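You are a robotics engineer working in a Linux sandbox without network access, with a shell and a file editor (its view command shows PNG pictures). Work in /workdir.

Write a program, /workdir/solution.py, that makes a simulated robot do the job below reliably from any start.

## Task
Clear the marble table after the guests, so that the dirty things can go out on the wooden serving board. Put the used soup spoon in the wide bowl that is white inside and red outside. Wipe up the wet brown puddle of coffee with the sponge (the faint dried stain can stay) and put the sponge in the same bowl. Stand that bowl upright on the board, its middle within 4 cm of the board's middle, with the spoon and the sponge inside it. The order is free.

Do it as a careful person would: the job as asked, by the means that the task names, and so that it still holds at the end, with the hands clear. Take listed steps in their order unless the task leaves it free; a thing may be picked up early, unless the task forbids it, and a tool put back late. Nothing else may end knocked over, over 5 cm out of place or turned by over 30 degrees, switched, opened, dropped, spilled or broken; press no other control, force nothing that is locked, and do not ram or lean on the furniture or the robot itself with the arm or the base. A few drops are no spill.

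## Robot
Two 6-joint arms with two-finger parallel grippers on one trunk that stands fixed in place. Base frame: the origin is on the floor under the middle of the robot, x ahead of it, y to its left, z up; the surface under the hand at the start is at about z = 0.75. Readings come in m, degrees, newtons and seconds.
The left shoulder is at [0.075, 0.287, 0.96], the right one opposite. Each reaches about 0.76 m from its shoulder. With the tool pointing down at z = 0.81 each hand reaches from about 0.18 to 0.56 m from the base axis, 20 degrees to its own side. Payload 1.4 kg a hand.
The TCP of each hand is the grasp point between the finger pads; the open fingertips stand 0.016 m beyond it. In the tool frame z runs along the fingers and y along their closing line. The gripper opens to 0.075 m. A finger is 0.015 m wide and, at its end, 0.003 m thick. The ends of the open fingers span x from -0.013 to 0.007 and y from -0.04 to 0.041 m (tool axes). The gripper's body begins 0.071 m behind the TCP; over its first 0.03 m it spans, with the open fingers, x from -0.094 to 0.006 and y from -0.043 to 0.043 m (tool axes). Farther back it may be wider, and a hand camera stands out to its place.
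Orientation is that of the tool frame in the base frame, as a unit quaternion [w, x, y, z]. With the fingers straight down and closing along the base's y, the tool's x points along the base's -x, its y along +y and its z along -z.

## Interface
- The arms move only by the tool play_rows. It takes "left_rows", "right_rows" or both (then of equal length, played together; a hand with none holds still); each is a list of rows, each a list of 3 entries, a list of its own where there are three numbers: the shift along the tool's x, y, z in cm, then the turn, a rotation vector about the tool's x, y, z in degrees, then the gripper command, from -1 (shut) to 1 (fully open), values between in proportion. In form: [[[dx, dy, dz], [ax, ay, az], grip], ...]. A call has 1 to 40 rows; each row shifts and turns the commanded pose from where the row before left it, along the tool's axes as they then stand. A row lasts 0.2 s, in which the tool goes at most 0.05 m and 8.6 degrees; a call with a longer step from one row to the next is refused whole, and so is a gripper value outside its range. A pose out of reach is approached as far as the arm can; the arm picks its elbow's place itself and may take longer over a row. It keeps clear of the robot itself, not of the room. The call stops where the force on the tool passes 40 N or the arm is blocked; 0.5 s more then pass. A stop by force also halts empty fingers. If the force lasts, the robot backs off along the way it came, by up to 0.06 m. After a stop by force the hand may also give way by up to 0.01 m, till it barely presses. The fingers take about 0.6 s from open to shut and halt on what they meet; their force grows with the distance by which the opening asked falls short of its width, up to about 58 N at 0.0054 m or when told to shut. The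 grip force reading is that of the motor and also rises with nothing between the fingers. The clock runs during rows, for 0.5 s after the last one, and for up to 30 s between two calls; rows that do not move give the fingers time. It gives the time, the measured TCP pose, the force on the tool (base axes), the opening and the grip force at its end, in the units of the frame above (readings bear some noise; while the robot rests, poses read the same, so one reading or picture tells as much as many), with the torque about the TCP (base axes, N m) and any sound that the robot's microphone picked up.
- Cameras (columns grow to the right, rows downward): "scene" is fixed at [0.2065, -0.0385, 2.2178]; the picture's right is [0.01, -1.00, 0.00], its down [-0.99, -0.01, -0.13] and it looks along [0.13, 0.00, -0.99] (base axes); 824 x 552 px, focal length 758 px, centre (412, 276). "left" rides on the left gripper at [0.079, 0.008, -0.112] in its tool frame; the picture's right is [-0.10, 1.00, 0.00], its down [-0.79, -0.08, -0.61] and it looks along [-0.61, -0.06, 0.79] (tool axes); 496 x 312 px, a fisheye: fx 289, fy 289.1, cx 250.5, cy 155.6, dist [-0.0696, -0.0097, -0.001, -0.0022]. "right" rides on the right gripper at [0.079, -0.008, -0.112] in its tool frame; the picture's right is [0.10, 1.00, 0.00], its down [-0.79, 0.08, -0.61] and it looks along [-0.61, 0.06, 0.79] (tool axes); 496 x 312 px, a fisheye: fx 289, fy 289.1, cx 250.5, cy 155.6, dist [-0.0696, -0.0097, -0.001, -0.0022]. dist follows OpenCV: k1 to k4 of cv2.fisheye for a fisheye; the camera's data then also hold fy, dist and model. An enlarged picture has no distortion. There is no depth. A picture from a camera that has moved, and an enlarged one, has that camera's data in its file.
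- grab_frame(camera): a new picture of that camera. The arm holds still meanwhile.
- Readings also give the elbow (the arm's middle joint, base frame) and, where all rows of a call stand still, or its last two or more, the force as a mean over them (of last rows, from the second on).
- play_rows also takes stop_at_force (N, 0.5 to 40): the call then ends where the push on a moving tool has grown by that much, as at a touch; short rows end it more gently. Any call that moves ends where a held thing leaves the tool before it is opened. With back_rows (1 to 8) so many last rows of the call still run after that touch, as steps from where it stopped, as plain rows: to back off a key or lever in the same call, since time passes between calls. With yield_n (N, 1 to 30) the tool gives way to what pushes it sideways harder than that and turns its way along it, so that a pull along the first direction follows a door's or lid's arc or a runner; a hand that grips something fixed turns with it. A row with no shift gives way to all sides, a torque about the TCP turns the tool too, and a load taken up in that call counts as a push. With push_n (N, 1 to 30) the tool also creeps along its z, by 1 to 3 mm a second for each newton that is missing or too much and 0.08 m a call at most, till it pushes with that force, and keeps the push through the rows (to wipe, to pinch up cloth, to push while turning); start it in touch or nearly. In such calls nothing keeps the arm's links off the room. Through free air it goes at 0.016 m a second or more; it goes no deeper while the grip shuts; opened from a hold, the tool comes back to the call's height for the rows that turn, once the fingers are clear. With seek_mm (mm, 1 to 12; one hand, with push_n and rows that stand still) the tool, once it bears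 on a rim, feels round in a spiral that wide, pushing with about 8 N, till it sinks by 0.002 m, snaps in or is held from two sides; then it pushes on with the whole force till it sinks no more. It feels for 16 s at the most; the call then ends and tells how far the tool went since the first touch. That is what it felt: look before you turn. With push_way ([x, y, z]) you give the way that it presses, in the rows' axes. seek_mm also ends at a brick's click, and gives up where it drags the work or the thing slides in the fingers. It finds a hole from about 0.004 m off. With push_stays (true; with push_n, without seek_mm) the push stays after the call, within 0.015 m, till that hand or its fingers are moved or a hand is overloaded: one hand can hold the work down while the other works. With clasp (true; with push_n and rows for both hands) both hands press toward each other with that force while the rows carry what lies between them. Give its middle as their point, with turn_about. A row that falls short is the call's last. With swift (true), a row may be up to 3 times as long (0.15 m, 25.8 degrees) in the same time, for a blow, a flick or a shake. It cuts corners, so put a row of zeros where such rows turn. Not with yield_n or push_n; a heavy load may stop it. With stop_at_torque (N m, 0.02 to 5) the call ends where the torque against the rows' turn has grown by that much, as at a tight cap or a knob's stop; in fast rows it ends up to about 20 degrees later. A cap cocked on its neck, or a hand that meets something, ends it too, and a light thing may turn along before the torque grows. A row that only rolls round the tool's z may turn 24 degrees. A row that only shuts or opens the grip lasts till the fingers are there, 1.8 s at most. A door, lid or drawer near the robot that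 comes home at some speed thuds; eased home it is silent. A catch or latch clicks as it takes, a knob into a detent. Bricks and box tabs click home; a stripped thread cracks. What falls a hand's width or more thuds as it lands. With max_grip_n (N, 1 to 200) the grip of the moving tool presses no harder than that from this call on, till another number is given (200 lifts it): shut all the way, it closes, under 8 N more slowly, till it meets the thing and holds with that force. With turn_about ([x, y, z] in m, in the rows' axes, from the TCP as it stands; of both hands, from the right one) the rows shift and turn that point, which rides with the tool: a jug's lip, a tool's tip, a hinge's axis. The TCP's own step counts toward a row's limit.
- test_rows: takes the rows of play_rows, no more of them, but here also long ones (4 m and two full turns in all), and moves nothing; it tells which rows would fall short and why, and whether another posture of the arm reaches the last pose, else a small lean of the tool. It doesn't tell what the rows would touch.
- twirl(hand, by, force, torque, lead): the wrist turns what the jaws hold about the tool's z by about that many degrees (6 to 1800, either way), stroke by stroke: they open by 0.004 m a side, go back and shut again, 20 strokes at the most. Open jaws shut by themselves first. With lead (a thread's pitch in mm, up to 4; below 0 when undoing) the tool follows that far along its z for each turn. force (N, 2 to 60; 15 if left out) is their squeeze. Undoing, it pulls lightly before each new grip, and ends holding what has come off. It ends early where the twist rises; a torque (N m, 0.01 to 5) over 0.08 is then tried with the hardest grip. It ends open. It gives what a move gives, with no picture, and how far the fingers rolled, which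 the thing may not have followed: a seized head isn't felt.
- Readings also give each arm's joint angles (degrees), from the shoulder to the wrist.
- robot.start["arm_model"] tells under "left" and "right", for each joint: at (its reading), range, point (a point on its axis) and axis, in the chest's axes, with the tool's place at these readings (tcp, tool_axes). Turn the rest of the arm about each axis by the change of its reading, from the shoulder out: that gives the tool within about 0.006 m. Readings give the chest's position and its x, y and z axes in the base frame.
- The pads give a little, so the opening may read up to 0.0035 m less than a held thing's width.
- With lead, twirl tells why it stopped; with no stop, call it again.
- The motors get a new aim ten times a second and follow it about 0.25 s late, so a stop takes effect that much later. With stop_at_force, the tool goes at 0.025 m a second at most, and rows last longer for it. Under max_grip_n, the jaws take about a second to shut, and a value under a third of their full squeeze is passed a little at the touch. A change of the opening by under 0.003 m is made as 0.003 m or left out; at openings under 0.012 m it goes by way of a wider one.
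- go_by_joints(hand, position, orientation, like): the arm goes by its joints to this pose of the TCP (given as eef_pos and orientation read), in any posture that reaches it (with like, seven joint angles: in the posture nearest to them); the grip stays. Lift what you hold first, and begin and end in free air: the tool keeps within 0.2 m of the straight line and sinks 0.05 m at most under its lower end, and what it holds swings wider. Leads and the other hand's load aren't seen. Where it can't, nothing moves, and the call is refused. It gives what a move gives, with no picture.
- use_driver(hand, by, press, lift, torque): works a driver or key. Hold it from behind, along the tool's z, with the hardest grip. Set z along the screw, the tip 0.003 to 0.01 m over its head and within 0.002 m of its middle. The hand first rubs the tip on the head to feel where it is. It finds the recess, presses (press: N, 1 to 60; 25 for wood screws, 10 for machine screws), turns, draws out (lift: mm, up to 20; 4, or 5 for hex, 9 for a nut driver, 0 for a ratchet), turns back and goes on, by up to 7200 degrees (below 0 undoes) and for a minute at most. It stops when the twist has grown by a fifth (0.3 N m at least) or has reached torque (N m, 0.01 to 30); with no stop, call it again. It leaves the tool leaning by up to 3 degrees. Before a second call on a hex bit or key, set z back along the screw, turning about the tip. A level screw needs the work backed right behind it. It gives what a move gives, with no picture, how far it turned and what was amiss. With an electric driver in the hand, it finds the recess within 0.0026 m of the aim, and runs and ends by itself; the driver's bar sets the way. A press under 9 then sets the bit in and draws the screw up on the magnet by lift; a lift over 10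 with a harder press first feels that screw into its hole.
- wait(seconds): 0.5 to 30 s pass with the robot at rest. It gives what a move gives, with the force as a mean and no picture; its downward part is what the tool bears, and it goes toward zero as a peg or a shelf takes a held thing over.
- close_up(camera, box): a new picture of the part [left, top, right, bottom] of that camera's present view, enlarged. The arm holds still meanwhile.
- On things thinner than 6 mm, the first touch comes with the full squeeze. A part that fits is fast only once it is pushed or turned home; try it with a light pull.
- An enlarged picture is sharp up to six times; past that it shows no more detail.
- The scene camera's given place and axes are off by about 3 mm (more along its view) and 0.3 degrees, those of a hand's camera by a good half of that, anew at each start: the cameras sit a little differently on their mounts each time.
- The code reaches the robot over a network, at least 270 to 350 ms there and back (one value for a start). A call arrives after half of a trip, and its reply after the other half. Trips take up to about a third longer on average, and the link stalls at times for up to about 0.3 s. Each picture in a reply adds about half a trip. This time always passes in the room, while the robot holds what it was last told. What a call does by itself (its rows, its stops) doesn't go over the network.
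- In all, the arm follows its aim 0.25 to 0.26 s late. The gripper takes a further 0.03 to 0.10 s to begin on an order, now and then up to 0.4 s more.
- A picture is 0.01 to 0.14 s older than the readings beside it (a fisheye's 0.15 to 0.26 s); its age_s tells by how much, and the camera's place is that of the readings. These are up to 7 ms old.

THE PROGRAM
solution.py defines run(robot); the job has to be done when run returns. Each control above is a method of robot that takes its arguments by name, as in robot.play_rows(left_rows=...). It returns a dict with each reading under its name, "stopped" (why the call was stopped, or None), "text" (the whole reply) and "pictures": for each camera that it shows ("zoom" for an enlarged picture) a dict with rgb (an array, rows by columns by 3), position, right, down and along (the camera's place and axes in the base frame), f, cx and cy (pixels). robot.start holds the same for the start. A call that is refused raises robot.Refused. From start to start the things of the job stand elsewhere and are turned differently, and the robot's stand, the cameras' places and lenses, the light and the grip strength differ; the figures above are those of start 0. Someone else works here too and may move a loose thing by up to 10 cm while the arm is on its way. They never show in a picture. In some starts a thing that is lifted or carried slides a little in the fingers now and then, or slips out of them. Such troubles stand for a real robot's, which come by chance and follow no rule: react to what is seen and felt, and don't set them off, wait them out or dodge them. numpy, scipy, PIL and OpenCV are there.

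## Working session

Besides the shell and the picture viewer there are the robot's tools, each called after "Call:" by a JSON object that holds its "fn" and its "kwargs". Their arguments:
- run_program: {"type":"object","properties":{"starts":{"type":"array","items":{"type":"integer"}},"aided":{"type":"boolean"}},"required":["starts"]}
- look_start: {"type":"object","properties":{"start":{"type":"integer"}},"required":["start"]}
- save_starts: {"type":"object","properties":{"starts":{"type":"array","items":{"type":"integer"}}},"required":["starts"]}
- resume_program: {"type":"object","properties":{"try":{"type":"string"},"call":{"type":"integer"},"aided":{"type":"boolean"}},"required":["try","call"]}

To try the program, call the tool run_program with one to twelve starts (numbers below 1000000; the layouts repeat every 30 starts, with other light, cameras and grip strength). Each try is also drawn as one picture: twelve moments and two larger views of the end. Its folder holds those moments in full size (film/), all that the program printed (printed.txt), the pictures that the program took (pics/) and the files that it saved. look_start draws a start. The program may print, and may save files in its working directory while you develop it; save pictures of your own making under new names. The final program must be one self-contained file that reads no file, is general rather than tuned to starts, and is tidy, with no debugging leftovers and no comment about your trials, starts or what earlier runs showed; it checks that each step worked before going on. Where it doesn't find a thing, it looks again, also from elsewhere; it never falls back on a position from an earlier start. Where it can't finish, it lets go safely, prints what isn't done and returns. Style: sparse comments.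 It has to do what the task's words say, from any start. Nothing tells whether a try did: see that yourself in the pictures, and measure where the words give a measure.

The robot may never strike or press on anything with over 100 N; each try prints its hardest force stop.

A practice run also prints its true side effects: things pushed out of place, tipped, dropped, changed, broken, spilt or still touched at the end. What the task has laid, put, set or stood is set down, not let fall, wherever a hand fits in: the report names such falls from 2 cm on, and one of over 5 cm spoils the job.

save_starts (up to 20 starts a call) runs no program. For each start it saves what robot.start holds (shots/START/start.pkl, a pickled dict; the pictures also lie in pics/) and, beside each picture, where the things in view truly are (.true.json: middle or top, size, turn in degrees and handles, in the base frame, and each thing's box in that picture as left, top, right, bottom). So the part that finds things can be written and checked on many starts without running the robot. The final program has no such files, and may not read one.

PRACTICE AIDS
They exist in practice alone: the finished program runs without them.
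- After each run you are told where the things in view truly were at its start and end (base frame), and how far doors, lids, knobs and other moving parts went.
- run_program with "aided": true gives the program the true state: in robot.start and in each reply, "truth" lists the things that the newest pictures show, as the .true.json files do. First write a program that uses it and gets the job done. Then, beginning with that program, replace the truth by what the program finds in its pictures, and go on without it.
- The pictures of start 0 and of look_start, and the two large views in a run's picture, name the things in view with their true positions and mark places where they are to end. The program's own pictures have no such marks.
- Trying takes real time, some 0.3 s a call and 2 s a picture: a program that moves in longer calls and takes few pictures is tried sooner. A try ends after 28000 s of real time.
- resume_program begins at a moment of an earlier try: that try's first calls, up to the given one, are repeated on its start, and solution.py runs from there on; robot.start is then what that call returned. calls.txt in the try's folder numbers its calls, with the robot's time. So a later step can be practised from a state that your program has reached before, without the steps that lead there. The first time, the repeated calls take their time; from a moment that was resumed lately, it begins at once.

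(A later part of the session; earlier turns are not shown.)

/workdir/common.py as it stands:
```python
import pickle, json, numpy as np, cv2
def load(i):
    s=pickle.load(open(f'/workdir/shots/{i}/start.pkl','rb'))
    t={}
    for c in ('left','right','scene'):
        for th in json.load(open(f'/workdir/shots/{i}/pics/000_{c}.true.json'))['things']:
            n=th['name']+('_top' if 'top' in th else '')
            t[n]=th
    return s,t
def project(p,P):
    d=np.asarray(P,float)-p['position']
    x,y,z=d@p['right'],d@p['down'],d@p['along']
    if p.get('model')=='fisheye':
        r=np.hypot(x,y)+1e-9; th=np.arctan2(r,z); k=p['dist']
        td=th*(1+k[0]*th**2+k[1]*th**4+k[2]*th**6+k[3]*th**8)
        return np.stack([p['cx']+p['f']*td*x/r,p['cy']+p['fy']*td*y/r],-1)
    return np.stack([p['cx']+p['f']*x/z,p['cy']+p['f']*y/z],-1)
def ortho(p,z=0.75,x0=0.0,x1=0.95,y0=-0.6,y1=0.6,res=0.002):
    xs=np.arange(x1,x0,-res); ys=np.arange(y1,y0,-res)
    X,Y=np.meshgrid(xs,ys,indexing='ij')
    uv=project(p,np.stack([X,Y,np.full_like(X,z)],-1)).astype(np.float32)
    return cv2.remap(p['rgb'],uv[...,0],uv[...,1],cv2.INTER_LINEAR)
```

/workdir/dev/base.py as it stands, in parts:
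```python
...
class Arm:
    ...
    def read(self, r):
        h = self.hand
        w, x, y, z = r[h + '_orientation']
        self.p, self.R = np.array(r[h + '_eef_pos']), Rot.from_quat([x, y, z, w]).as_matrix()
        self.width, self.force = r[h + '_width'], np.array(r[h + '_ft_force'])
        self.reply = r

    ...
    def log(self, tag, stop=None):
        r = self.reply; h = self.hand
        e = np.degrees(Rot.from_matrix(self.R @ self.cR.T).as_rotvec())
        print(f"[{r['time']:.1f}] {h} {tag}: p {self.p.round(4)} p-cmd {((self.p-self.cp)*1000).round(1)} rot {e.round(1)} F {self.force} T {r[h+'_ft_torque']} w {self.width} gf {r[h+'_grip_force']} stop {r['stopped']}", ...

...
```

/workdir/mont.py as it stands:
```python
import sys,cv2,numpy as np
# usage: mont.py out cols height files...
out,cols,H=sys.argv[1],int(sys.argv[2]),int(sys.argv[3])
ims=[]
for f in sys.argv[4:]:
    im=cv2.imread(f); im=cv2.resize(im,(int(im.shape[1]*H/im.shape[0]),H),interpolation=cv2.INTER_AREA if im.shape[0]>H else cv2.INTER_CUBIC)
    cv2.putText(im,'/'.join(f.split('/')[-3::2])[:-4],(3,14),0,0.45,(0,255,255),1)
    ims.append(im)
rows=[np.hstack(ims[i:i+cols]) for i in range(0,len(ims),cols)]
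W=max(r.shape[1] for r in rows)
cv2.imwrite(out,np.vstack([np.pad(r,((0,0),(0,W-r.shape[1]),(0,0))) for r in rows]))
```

View /workdir/view/z.png

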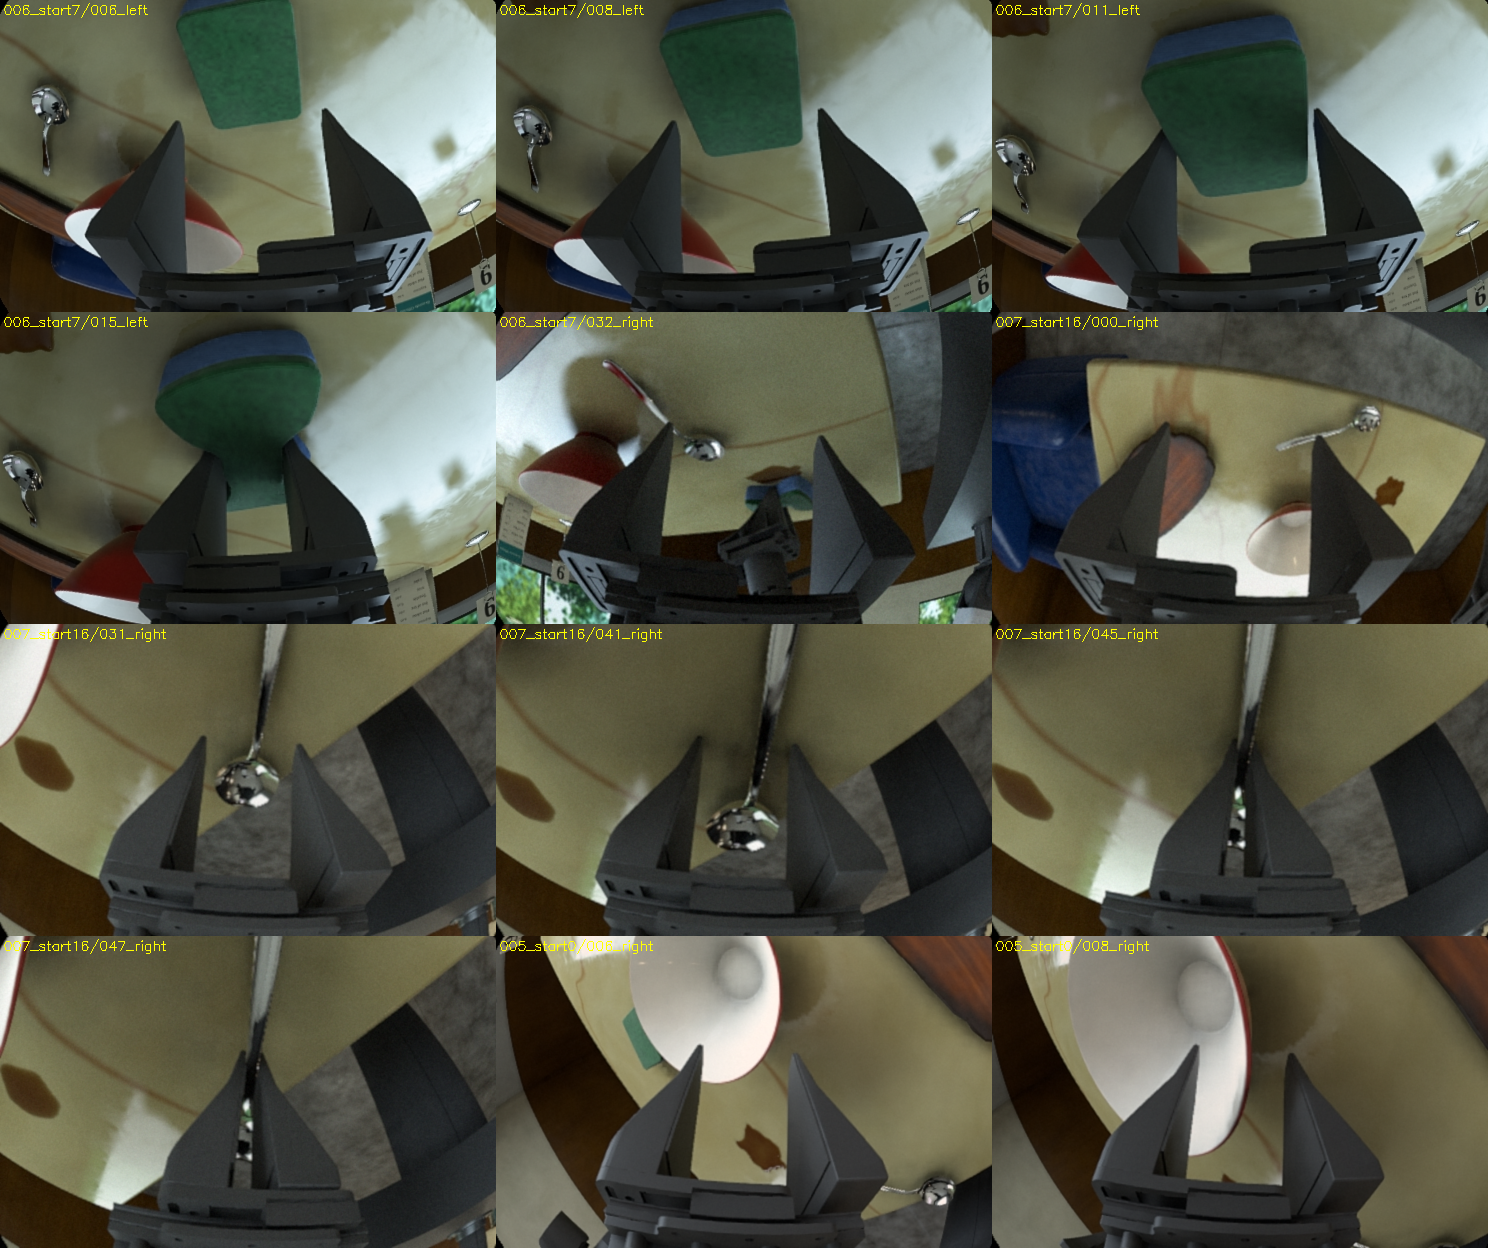

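```bash
mkdir -p /workdir/src && cd /workdir && cat > src/a_geometry.py <<'E'
"""Clears the table: spoon and sponge into the bowl, puddle wiped up, bowl onto the board."""
from itertools import product

import cv2
import numpy as np
from scipy.spatial import cKDTree
from scipy.spatial.transform import Rotation

TABLE, BOARD_TOP = 0.75, 0.768
RIM_RADIUS, RIM_HEIGHT, WALL = 0.095, 0.085, np.radians(33)
UP = np.array([0.0, 0.0, 1.0])
DOWN = np.diag([-1.0, 1.0, -1.0])
SIDE = {'left': 1, 'right': -1}
UPPER, FORE, FORE_BEND = 0.264, np.hypot(0.245, 0.06), np.arctan2(0.06, 0.245)
WRIST, HAND = 0.074, np.array([0.044, 0.0, 0.1663])
Q_MIN = np.radians([-148, -88, 2, -88, -88, -118])
Q_MAX = np.radians([173, 118, 175, 88, 88, 118])
STIFFNESS = np.array([80.0, 80.0, 80.0, 10.0, 10.0, 10.0])
OPEN = 0.075


class Setback(Exception):
    """A step did not go as planned; the table has to be looked at anew."""


# ---------------------------------------------------------------- geometry

def rx(a):
    c, s = np.cos(a), np.sin(a)
    return np.array([[1.0, 0, 0], [0, c, -s], [0, s, c]])


def ry(a):
    c, s = np.cos(a), np.sin(a)
    return np.array([[c, 0, s], [0, 1.0, 0], [-s, 0, c]])


def rz(a):
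    c, s = np.cos(a), np.sin(a)
    return np.array([[c, -s, 0], [s, c, 0], [0, 0, 1.0]])


def heading(a):
    return np.array([np.cos(a), np.sin(a), 0.0])


def wrap(a):
    return (a + np.pi) % (2 * np.pi) - np.pi


def apart(a, b):
    return np.hypot(a[0] - b[0], a[1] - b[1])


def around(n):
    return np.arange(n) * 2 * np.pi / n


class Pose:
    def __init__(self, p, R):
        self.p, self.R = np.array(p, float), R

    def __matmul__(self, other):
        return Pose(self.p + self.R @ other.p, self.R @ other.R)

    def __add__(self, shift):
        return Pose(self.p + shift, self.R)

    def inverse(self):
        return Pose(-self.R.T @ self.p, self.R.T)

    def carry(self, points):
        return self.p + points @ self.R.T

    def back(self, distance):
        return self + -distance * self.R[:, 2]

    def steps_to(self, other, step):
        spin = Rotation.from_matrix(self.R.T @ other.R).as_rotvec()
        n = int(max(np.linalg.norm(other.p - self.p) / step, np.linalg.norm(spin) / min(0.14, 5 * step))) + 1
        return [Pose(self.p + (other.p - self.p) * t, self.R @ Rotation.from_rotvec(spin * t).as_matrix())
                for t in np.arange(1, n + 1) / n]

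    @property
    def yaw(self):
        return np.arctan2(self.R[1, 0], self.R[0, 0])


def foot(hand):
    return np.array([0.06, 0.3 * SIDE[hand], 0.96])


def links(hand, q):
    """The elbow, the two joints of the wrist and the tool's pose."""
    fore = q[1] + q[2] - np.pi / 2
    pitch = fore + q[3]
    chain = [[0.02, 0, 0] + UPPER * ry(q[1])[:, 2], FORE * ry(fore - FORE_BEND)[:, 0], WRIST * ry(pitch)[:, 0]]
    joints = foot(hand) + np.cumsum(chain, 0) @ rz(q[0]).T
    R = rz(q[0]) @ ry(pitch - np.pi / 2) @ rx(q[4]) @ rz(q[5]) @ DOWN
    return joints, Pose(joints[2] + R @ HAND, R)


def posture(hand, pose):
    """The joint angles for a pose, and how far (m) it lies inside the arm's range."""
    w = pose.p - pose.R @ HAND - foot(hand)
    swing = np.arctan2(w[1], w[0])
    M = rz(-swing) @ pose.R @ DOWN
    pitch = np.arctan2(M[0, 2], M[2, 2]) + np.pi / 2
    r, z = np.hypot(w[0], w[1]) - 0.02 - WRIST * np.cos(pitch), w[2] + WRIST * np.sin(pitch)
    d = np.hypot(r, z)
    inner, rise, tilt = np.clip([(UPPER ** 2 + FORE ** 2 - d * d) / (2 * UPPER * FORE),
                                 (UPPER ** 2 + d * d - FORE ** 2) / (2 * UPPER * d), -M[1, 2]], -1, 1)
    shoulder, elbow = np.arctan2(r, z) - np.arccos(rise), np.pi - np.arccos(inner) + FORE_BEND
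    q = np.array([swing, shoulder, elbow, wrap(pitch - shoulder - elbow + np.pi / 2),
                  np.arcsin(tilt), np.arctan2(M[1, 0], M[1, 1])])
    return q, min(UPPER + FORE - d, 0.2 * np.minimum(q - Q_MIN, Q_MAX - q).min())


def hand_balls(width):
    """The gripper as balls (x, y, z, radius) in the tool frame."""
    rods = [((-0.044, 0, -0.1, 0.032), (-0.044, 0, -0.175, 0.042), 4),
            ((0.0, 0, -0.12, 0.012), (0.088, 0, -0.118, 0.02), 5)]
    rods += [((-0.078, y, -0.074, 0.018), (-0.008, y, -0.074, 0.018), 4) for y in (-0.029, 0, 0.029)]
    rods += [((0.001, s * (width / 2 + 0.001), 0.012, 0.004), (x, s * (width / 2 + 0.014), -0.048, 0.014), 8)
             for s in (-1, 1) for x in (-0.005, -0.032, -0.06)]
    return np.vstack([np.linspace(*rod) for rod in rods])


def arm_balls(hand, q, in_hand):
    joints, tool = links(hand, q)
    arm = np.vstack([np.linspace(joints[0], joints[1], 8), joints[1:].mean(0)])
    return np.vstack([tool.carry(in_hand[:, :3]), arm]), np.r_[in_hand[:, 3], np.full(len(arm), 0.042)]


def loop(a, b, z, power=2.0, x=0.0, n=40):
    c, s = np.cos(around(n)), np.sin(around(n))
    r = (np.abs(c / a) ** power + np.abs(s / b) ** power) ** (-1 / power)
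    return np.column_stack([x + r * c, r * s, np.full(n, z)])


def bowl_radius(height):
    return np.interp(height, [0, 0.008, 0.02, 0.04, 0.06, RIM_HEIGHT], [0.031, 0.032, 0.046, 0.064, 0.079, RIM_RADIUS])


# Each thing is a list of convex parts, given by points round the middle of its underside.
SHAPES = {
    'bowl': [np.vstack([loop(bowl_radius(h), bowl_radius(h), h) for h in np.linspace(0, RIM_HEIGHT, 9)])],
    'board': [np.vstack([loop(0.16 * k, 0.077 * k, 0.014, 2.8, n=64) for k in (1, 0.8, 0.6, 0.4, 0.2)])],
    'sponge': [np.vstack([loop(0.045 * k, 0.03 * k, z, 8, n=32) for k, z in ((1, 0.002), (1, 0.031), (0.5, 0.032))])],
    'spoon': [loop(0.0225, 0.0225, 0.01, x=0.066, n=16),
              np.vstack([np.linspace((-0.087, 0.006 * s, 0.006), (0.044, 0.003 * s, 0.016), 12) for s in (-1, 1)])],
}


def standing(x, y, z, yaw=0.0):
    return Pose((x, y, z), rz(yaw))


def points_of(name, pose):
    return pose.carry(np.vstack(SHAPES[name]))
E
cat > src/b_vision.py <<'E'


# ---------------------------------------------------------------- vision

def tints(rgb):
    f = np.log(rgb.astype(np.float32) + 4)
    return np.stack([f[..., 0] - f[..., 1], f[..., 2] - f[..., 1], f[..., 1]], -1)


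def disc(radius):
    return cv2.getStructuringElement(cv2.MORPH_ELLIPSE, (2 * int(radius) + 1,) * 2)


def draw(canvas, parts, value=1):
    for part in parts:
        cv2.fillConvexPoly(canvas, cv2.convexHull(np.round(part * 16).astype(np.int32)), value, shift=4)
    return canvas


class Picture:
    """A camera picture, with its colours taken relative to the marble's."""

    def __init__(self, cam, arms=()):
        self.cam = cam
        self.rgb = cv2.GaussianBlur(cam['rgb'], (0, 0), 0.6)
        tint = tints(self.rgb)
        olive = (tint[..., 1] < -0.15) & (np.abs(tint[..., 0]) < 0.22) & (tint[..., 2] > np.log(45))
        marble = np.median(tint[olive], 0) if olive.mean() > 0.03 else (0.0, -0.29, 4.8)
        self.red, self.blue, self.light = np.moveaxis(tint - marble, -1, 0)
        self.marble = (np.abs(self.red) < 0.24) & (np.abs(self.blue + 0.05) < 0.18) & (self.light > -0.8)
        self.wood = (self.red > 0.3) & (self.blue < 0.2)
        self.seen = np.ones(olive.shape, np.uint8)
        for arm in arms:
            centres, radii = arm.balls()
            reach = np.linalg.norm(centres - cam['position'], axis=1)
            ahead = (centres - cam['position']) @ cam['along'] > 0.04
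            for at, size in zip(self.project(centres[ahead]), (radii * cam['f'] / reach)[ahead]):
                cv2.circle(self.seen, (int(at[0]), int(at[1])), int(1.15 * size + 6), 0, -1)

    def project(self, points):
        cam = self.cam
        d = points - cam['position']
        x, y, z = d @ cam['right'], d @ cam['down'], d @ cam['along']
        if cam.get('model') != 'fisheye':
            return np.stack([cam['cx'] + cam['f'] * x / z, cam['cy'] + cam['f'] * y / z], -1)
        r = np.hypot(x, y) + 1e-9
        t = np.minimum(np.arctan2(r, z), 1.3)
        t = t * np.polyval([*cam['dist'][::-1], 1], t * t)
        return np.stack([cam['cx'] + cam['f'] * t * x / r, cam['cy'] + cam['fy'] * t * y / r], -1)

    def from_above(self, image, z, centre, half, cell):
        """An image laid onto a level plane: its cells' values and places."""
        t = np.arange(-half, half + cell / 2, cell)
        places = np.stack(np.broadcast_arrays(centre[0] + t[None, :], centre[1] + t[:, None], z), -1)
        at = self.project(places).astype(np.float32)
        return cv2.remap(image.astype(np.float32), at[..., 0], at[..., 1], cv2.INTER_LINEAR), places

    def outline(self, name, pose):
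        return draw(np.zeros_like(self.seen), [self.project(pose.carry(part)) for part in SHAPES[name]])

    def table(self):
        count, labels, stats, _ = cv2.connectedComponentsWithStats(
            cv2.morphologyEx(self.marble.astype(np.uint8), cv2.MORPH_OPEN, disc(3)))
        areas = stats[:, cv2.CC_STAT_AREA] * (np.arange(count) > 0)
        wide = np.isin(labels, np.flatnonzero(areas > 0.1 * areas.max()))
        return draw(np.zeros_like(self.seen), [np.argwhere(wide)[:, ::-1]] if wide.any() else [])

    def evidence(self, name):
        """Per pixel: 1 looks like the thing, -1 cannot be it, 0 does not tell."""
        if name == 'bowl':
            like, unlike = (self.blue > 0.15) & (np.abs(self.red) < 0.2) & (self.light > -0.2), self.marble | self.wood
        elif name == 'board':
            like, unlike = self.wood & (self.light < -0.4), self.marble
        elif name == 'sponge':
            like = (self.red < -0.36) & (self.light > -1.7)
            unlike = self.red > -0.25
        else:
            scale = self.cam['f'] / (self.cam['position'][2] - TABLE)
            odd = tints(self.rgb) - tints(cv2.medianBlur(self.rgb, 2 * min(int(0.04 * scale), 50) + 1))
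            like = (odd[..., 1] > 0.11) | (np.abs(odd[..., 2]) > 0.3)
            like &= (self.red > -0.3) & (self.blue > -0.15)
            unlike = ~like
        return (like.astype(np.float32) - (unlike & ~like)) * self.seen

    def fit(self, name, guess, evidence, step=0.008):
        """Slides and turns the thing's outline onto the evidence; gives its pose and the share that agrees."""
        def score(v):
            pose = standing(v[0], v[1], guess.p[2], v[2])
            parts = [self.project(pose.carry(part)) for part in SHAPES[name]]
            low = np.maximum(np.vstack(parts).min(0).astype(int), 0)
            high = np.maximum(np.vstack(parts).max(0).astype(int) + 2, low)
            window = evidence[low[1]:high[1], low[0]:high[0]]
            if not window.size:
                return 0.0, 1
            inside = draw(np.zeros(window.shape, np.uint8), [part - low for part in parts]) > 0
            return window[inside].sum(), max(inside.sum(), 1)

        turns = (0,) if name == 'bowl' else (0, -12, 12)
        moves = np.array(list(product((0, -1, 1), (0, -1, 1), turns)))
        best = np.array([guess.p[0], guess.p[1], guess.yaw])
        while step > 0.0004:
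            k = np.argmax([score(best + step * move)[0] for move in moves])
            best, step = best + step * moves[k], step if k else step / 2
        total, area = score(best)
        return standing(best[0], best[1], guess.p[2], best[2]), total / area

    def search(self, name, z, evidence, centre=(0.55, 0.0), half=0.56):
        """Finds a thing anywhere in a square of the table."""
        cell = 0.004 if name == 'spoon' else 0.006
        height = np.vstack(SHAPES[name])[:, 2].max() * (1 if name == 'bowl' else 0.5)
        plan, places = self.from_above(evidence, z + height, centre, half, cell)
        n = int(0.17 / cell)
        found = []
        for yaw in {'bowl': [0.0], 'spoon': around(48)}.get(name, around(24) / 2):
            parts = [(part @ rz(yaw).T)[:, :2] / cell + n for part in SHAPES[name]]
            shape = draw(np.zeros((2 * n + 1,) * 2, np.float32), parts)
            fringe = cv2.dilate(shape, disc(5)) - cv2.dilate(shape, disc(2))
            score = (cv2.filter2D(plan, -1, shape / shape.sum(), borderType=cv2.BORDER_CONSTANT)
                     - cv2.filter2D(np.maximum(plan, 0), -1, fringe / fringe.sum(), borderType=cv2.BORDER_CONSTANT))
            found.append((score.max(), *places.reshape(-1, 3)[score.argmax(), :2], yaw))
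        _, x, y, yaw = max(found)
        return self.fit(name, standing(x, y, z, yaw), evidence, 0.004)
E
cat > t3.py <<'E'
import sys,time
from common import load
src=open('src/a_geometry.py').read()+open('src/b_vision.py').read()
exec(src)
np.set_printoptions(precision=1,suppress=True,linewidth=200)
ims=[];E={}
ids=list(range(20))+list(range(30,50))+list(range(60,80))
for i in ids:
    s,t=load(i); t0=time.time()
    P=Picture(s['pictures']['scene']); tab=P.table(); out=f'{i:2d} '
    im=s['pictures']['scene']['rgb'][...,::-1].copy(); free=tab.copy()
    for name,key in (('bowl','noodle bowl'),('board','wooden serving board'),('sponge','sponge'),('spoon','soup spoon')):
        ev=P.evidence(name)*(free if name=='spoon' else tab)
        pose,q=P.search(name,TABLE,ev)
        o=P.outline(name,pose); free=free*(1-cv2.dilate(o,disc(3)))
        cv2.drawContours(im,cv2.findContours(o,cv2.RETR_LIST,cv2.CHAIN_APPROX_NONE)[0],-1,(0,255,255),1)
        if key in t:
            T=t[key]; e=(pose.p-T['centre'])[:2]*1000
            if name=='sponge':
                k=np.array(T['corners'])[:,:2]; d=max((k[1]-k[0],k[2]-k[1]),key=np.linalg.norm); y=np.arctan2(d[1],d[0])
            else: y=np.radians(T['yaw'])
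            dy=np.degrees(wrap(pose.yaw-y) if name=='spoon' else wrap(2*(pose.yaw-y))/2) if name!='bowl' else 0
            out+=f'| {name} {e[0]:5.1f} {e[1]:5.1f} {dy:4.0f} q{q:.2f} '
    print(out,f'{time.time()-t0:.1f}s'); cv2.imwrite(f'view/f{i}.png',im)
E
python3 t3.py
```

```text
 0 | bowl   1.5  -6.5    0 q0.96 | board  -1.0  -7.0    1 q0.77 | sponge   2.5  -6.5    1 q0.94 | spoon -36.0 -37.0   96 q0.51  0.6s
 1 | bowl   0.0  -6.0    0 q0.93 | board  -1.5  -5.5   -0 q0.83 | sponge  -2.5  -5.5   -1 q0.92 | spoon  -2.0  -6.0    0 q0.81  0.6s
 2 | bowl   9.5  -2.5    0 q0.96 | board   9.0  -2.5   -0 q0.79 | sponge   9.0  -2.0   -0 q1.00 | spoon 133.5  11.0 -144 q0.36  0.6s
 3 | bowl  -4.0  -1.0    0 q0.95 | board -11.0  -4.5    2 q0.68 | sponge  -4.5  -0.5    1 q1.00 | spoon  -3.5  -2.5    1 q0.86  0.6s
 4 | bowl  -4.5   5.0    0 q0.96 | board  -8.0   3.0    1 q0.80 | sponge  -4.5   7.0    0 q0.91 | spoon  -5.5   7.0   -1 q0.87  0.5s
 5 | bowl  -0.5   3.0    0 q0.97 | board  -1.0   3.0   -0 q0.77 | sponge   0.0   4.5    0 q0.97 | spoon   0.5   3.0    2 q0.92  0.5s
 6 | bowl   0.0   2.0    0 q0.93 | board  -3.0   2.5    0 q0.76 | sponge   0.0   3.0   -0 q0.95 | spoon   2.5   3.5    0 q0.91  0.5s
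 7 | bowl   2.0   0.5    0 q0.96 | board  -3.0   3.0    0 q0.79 | sponge   3.5   2.0   -0 q0.96 | spoon   4.5   1.0    1 q0.95  0.5s
 8 | bowl   4.5   0.0    0 q0.95 | board   2.0   1.0    0 q0.80 | sponge   6.0   0.5   -1 q0.97 | spoon   5.5   0.5   -0 q0.80  0.6s
 9 | bowl   5.5  -0.5    0 q0.98 | board  -1.0  -1.5   -1 q0.79 | sponge   7.5   1.5   -3 q0.92 | spoon -111.0 331.0   -1 q0.81  0.5s
10 | bowl  -2.0   2.5    0 q0.96 | board  -5.0   4.0   -0 q0.78 | sponge  -1.0   3.0   -1 q1.00 | spoon  -2.0   2.5    1 q0.92  0.5s
11 | bowl   1.5  -5.5    0 q0.95 | board   0.5  -4.5    0 q0.79 | sponge   0.5  -4.5   -0 q0.97 | spoon   3.0  -6.0    2 q0.81  0.5s
12 | bowl  -3.5  -8.5    0 q0.94 | board  -6.0 -10.0    1 q0.77 | sponge  -3.5  -8.0   -0 q0.98 | spoon  -2.0  -5.5   -0 q0.94  0.5s
13 | bowl   3.0   0.5    0 q0.95 | board   0.0  -1.0    1 q0.72 | sponge   2.5   1.5   -0 q0.98 | spoon   3.0   0.0    1 q0.79  0.5s
14 | bowl   4.0  -2.0    0 q0.93 | board   5.0  -2.5   -1 q0.77 | sponge   4.5  -3.5    1 q0.97 | spoon   6.5  -3.0   -1 q0.92  0.5s
15 | bowl  -1.0  -2.0    0 q0.97 | board  -3.0  -1.0   -1 q0.78 | sponge  -0.5  -0.5   -1 q1.00 | spoon  -1.0  -2.0    1 q0.88  0.5s
16 | bowl   1.0  -1.0    0 q0.95 | board   1.5   0.0   -1 q0.78 | sponge   1.5   1.0    1 q0.94 | spoon   1.0   1.0    1 q0.80  0.5s
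17 | bowl   3.5  -4.5    0 q0.95 | board  -5.5  -2.5   -1 q0.65 | sponge   5.0  -3.0   -1 q0.96 | spoon  50.0 -404.5  -99 q0.36  0.5s
18 | bowl   2.0   8.5    0 q0.92 | board   0.0  10.5   -0 q0.76 | sponge   3.0   7.5   -0 q1.00 | spoon   5.0   9.0   -0 q0.84  0.5s
19 | bowl  -3.0 -10.5    0 q0.94 | board  -7.0 -10.0   -0 q0.81 | sponge  -3.0 -11.0    2 q0.94 | spoon  -2.5 -12.0    2 q0.81  0.5s
30 | bowl  -1.0   1.5    0 q0.94 | board   5.0  -1.0   -0 q0.82 | sponge  -1.5   1.5    0 q0.95 | spoon   2.0   0.0   -1 q0.74  0.5s
31 | bowl   2.0   1.0    0 q0.96 | board   3.5   1.0   -1 q0.80 | sponge   3.5   3.0   -2 q0.96 | spoon  88.0 -366.0   53 q0.75  0.5s
32 | bowl  -4.5  -1.0    0 q0.96 | board -10.0  -1.0    0 q0.75 | sponge  -4.0  -0.5   -1 q1.00 | spoon  -5.0   1.0   -0 q0.86  0.5s
33 | bowl   1.5  -6.5    0 q0.97 | board  -7.5  -9.0   -0 q0.73 | sponge   2.0  -5.0    1 q0.98 | spoon   1.0  -6.5    1 q0.88  0.5s
34 | bowl  -4.0   2.0    0 q0.97 | board  -9.0  -1.0    2 q0.77 | sponge  -3.5   4.5   -0 q0.99 | spoon 226.0 -394.0   94 q0.34  0.5s
35 | bowl   1.0   2.0    0 q0.95 | board   1.0   2.5    1 q0.77 | sponge   2.0   3.0    1 q0.98 | spoon   4.0   1.0    2 q0.92  0.5s
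36 | bowl  -7.0   1.0    0 q0.97 | sponge  -7.5   2.0    0 q0.98 | spoon  -6.5   2.5   -1 q0.93  0.5s
37 | bowl  -3.5   2.0    0 q0.96 | board   0.5  -1.5   -2 q0.65 | sponge  -2.5   4.5    2 q0.92 | spoon  -1.5   2.5    1 q0.96  0.5s
38 | bowl   3.5  -5.5    0 q0.98 | board   1.0  -6.0    0 q0.79 | sponge   3.5  -4.0    1 q1.00 | spoon   3.5  -4.0   -1 q0.95  0.5s
39 | bowl  -4.0  -4.5    0 q0.96 | board  -9.5  -5.0   -1 q0.80 | sponge  -4.0  -3.0    0 q1.00 | spoon  -2.5  -4.5   -0 q0.97  0.5s
40 | bowl  -4.0  -1.0    0 q0.97 | board  -6.0   1.0   -0 q0.79 | sponge  -3.0   0.0    0 q1.00 | spoon  -4.5  -1.5    1 q0.95  0.5s
41 | bowl  -3.5   2.5    0 q0.94 | board  -5.0   2.0    1 q0.69 | sponge  -4.0   3.0   -1 q0.94 | spoon  -1.0   1.0    0 q0.87  0.5s
42 | bowl  -5.5  -6.0    0 q0.96 | sponge  -6.5  -4.5   -0 q0.96 | spoon  -5.0  -4.5   -1 q0.95  0.5s
43 | bowl  -3.5  -2.0    0 q0.95 | board  -6.5  -1.0   -0 q0.79 | sponge  -3.0  -1.0   -2 q0.98 | spoon  -5.0  -1.0    0 q0.83  0.5s
44 | bowl   4.0  -7.0    0 q0.95 | board   4.0  -6.0    0 q0.78 | sponge   4.5  -7.5    0 q0.99 | spoon   7.5  -7.5   -1 q0.96  0.6s
45 | bowl  -5.5  -3.5    0 q0.96 | board  -6.5  -1.5   -1 q0.76 | sponge  -4.5  -3.0   -1 q0.98 | spoon  -3.5  -3.0    1 q0.87  0.6s
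46 | bowl   3.0   0.0    0 q0.96 | board   6.5  -3.5   -1 q0.77 | sponge   3.5   1.0    0 q0.98 | spoon   3.5  -2.0    1 q0.84  0.6s
47 | bowl  -8.0  -4.0    0 q0.95 | board -15.0  -2.0    0 q0.79 | sponge  -7.0  -3.5    0 q0.99 | spoon  -7.0  -3.0    2 q0.93  0.6s
48 | bowl   7.5   2.5    0 q0.94 | board   4.5   4.5   -1 q0.78 | sponge   8.0   2.0    1 q1.00 | spoon   9.0   4.0    0 q0.90  0.6s
49 | bowl  -2.5  -2.5    0 q0.95 | board  -5.0  -3.0    1 q0.80 | sponge  -2.0  -2.0    0 q0.94 | spoon  -0.5  -4.0    2 q0.88  0.6s
60 | bowl   0.5   2.0    0 q0.96 | board   0.5   2.0   -0 q0.78 | sponge   0.5   3.0    0 q0.99 | spoon   1.5   1.0   -1 q0.75  0.5s
61 | bowl  -4.0   0.5    0 q0.96 | board  -4.0   1.0    0 q0.76 | sponge  -5.5   2.0   -1 q1.00 | spoon 135.5 -363.0   55 q0.68  0.5s
62 | bowl  -3.5   0.5    0 q0.94 | board  -3.5   0.5   -0 q0.77 | sponge  -2.5  -0.5    0 q0.98 | spoon  -2.0   0.5   -1 q0.84  0.6s
63 | bowl  -6.5  -1.0    0 q0.94 | board -18.0  -4.5    0 q0.62 | sponge  -5.5  -2.0   -1 q0.99 | spoon  -5.0  -3.0    1 q0.90  0.5s
64 | bowl   0.0  -4.0    0 q0.98 | board  -3.0  -5.0    1 q0.78 | sponge   2.0  -2.5   -1 q0.97 | spoon 214.0 -403.5   97 q0.38  0.5s
65 | bowl   3.0   2.0    0 q0.93 | board   0.0   5.0   -1 q0.76 | sponge   4.0   2.5   -0 q1.00 | spoon   5.0   1.5    2 q0.91  0.5s
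66 | bowl  -1.0  -5.0    0 q0.94 | board  -8.0 -12.5    1 q0.73 | sponge   1.5  -6.5    1 q0.78 | spoon   0.0  -4.0    0 q0.94  0.5s
67 | bowl   2.5   3.0    0 q0.97 | board  -1.5   1.5    1 q0.82 | sponge   3.0   5.0   -1 q0.89 | spoon   3.5   3.0    0 q0.85  0.5s
68 | bowl  -6.0 -11.0    0 q0.95 | board -10.5  -8.0   -1 q0.79 | sponge  -4.5 -11.5    1 q0.99 | spoon  -4.5  -8.0    1 q0.85  0.5s
69 | bowl  -1.0  -3.5    0 q0.97 | board  -7.0  -4.0   -1 q0.80 | sponge   0.5  -2.0   -1 q1.00 | spoon   1.5  -3.5   -0 q0.96  0.5s
70 | bowl   5.0  -3.0    0 q0.95 | board   3.5  -2.0   -0 q0.79 | sponge   6.0  -3.0    1 q1.00 | spoon   6.0  -4.0    1 q0.93  0.5s
71 | bowl   7.0  -4.0    0 q0.93 | board   5.0  -4.0    0 q0.77 | sponge   6.5  -6.0   -0 q0.98 | spoon  10.5  -6.5    1 q0.83  0.5s
72 | bowl   0.0   2.5    0 q0.95 | sponge  -2.0   2.5    1 q0.97 | spoon   1.5   3.0   -0 q0.94  0.5s
73 | bowl   0.5   0.0    0 q0.97 | board  -1.0   0.0   -0 q0.80 | sponge  -1.5   2.5   -0 q1.00 | spoon   0.0  -1.0    1 q0.85  0.5s
74 | bowl  -6.0  -5.5    0 q0.96 | board  -7.0  -6.0    1 q0.76 | sponge  -5.0  -6.0   -1 q0.93 | spoon  -5.0  -4.5   -1 q0.76  0.5s
75 | bowl  -5.0  -3.0    0 q0.94 | board  -6.5  -2.0    0 q0.78 | sponge  -4.5  -2.5   -1 q0.97 | spoon  -4.0  -3.0    1 q0.85  0.5s
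76 | bowl  11.0  -2.0    0 q0.96 | board   8.0  -6.5    1 q0.73 | sponge  13.5   0.5    0 q0.92 | spoon  11.0  -4.5    1 q0.84  0.5s
77 | bowl  -3.5   2.0    0 q0.95 | board  -9.0   6.0    0 q0.82 | sponge  -1.0   3.5    1 q1.00 | spoon  79.0 -368.5 -114 q0.79  0.5s
78 | bowl  -5.0  -2.0    0 q0.98 | board  -6.0  -1.0   -0 q0.77 | sponge  -5.0  -1.0   -2 q1.00 | spoon  -2.0  -1.5    1 q0.75  0.5s
79 | bowl   3.0  -3.5    0 q0.96 | board  -4.0  -4.0    1 q0.81 | sponge  20.0  -8.0  -84 q0.32 | spoon   2.0  -4.0   -0 q0.87  0.5s
```

```bash
cd /workdir && python3 mont.py view/z.png 3 370 view/f{9,31,77,79,36,42,72,63,66}.png
```

```text
(no output)
```

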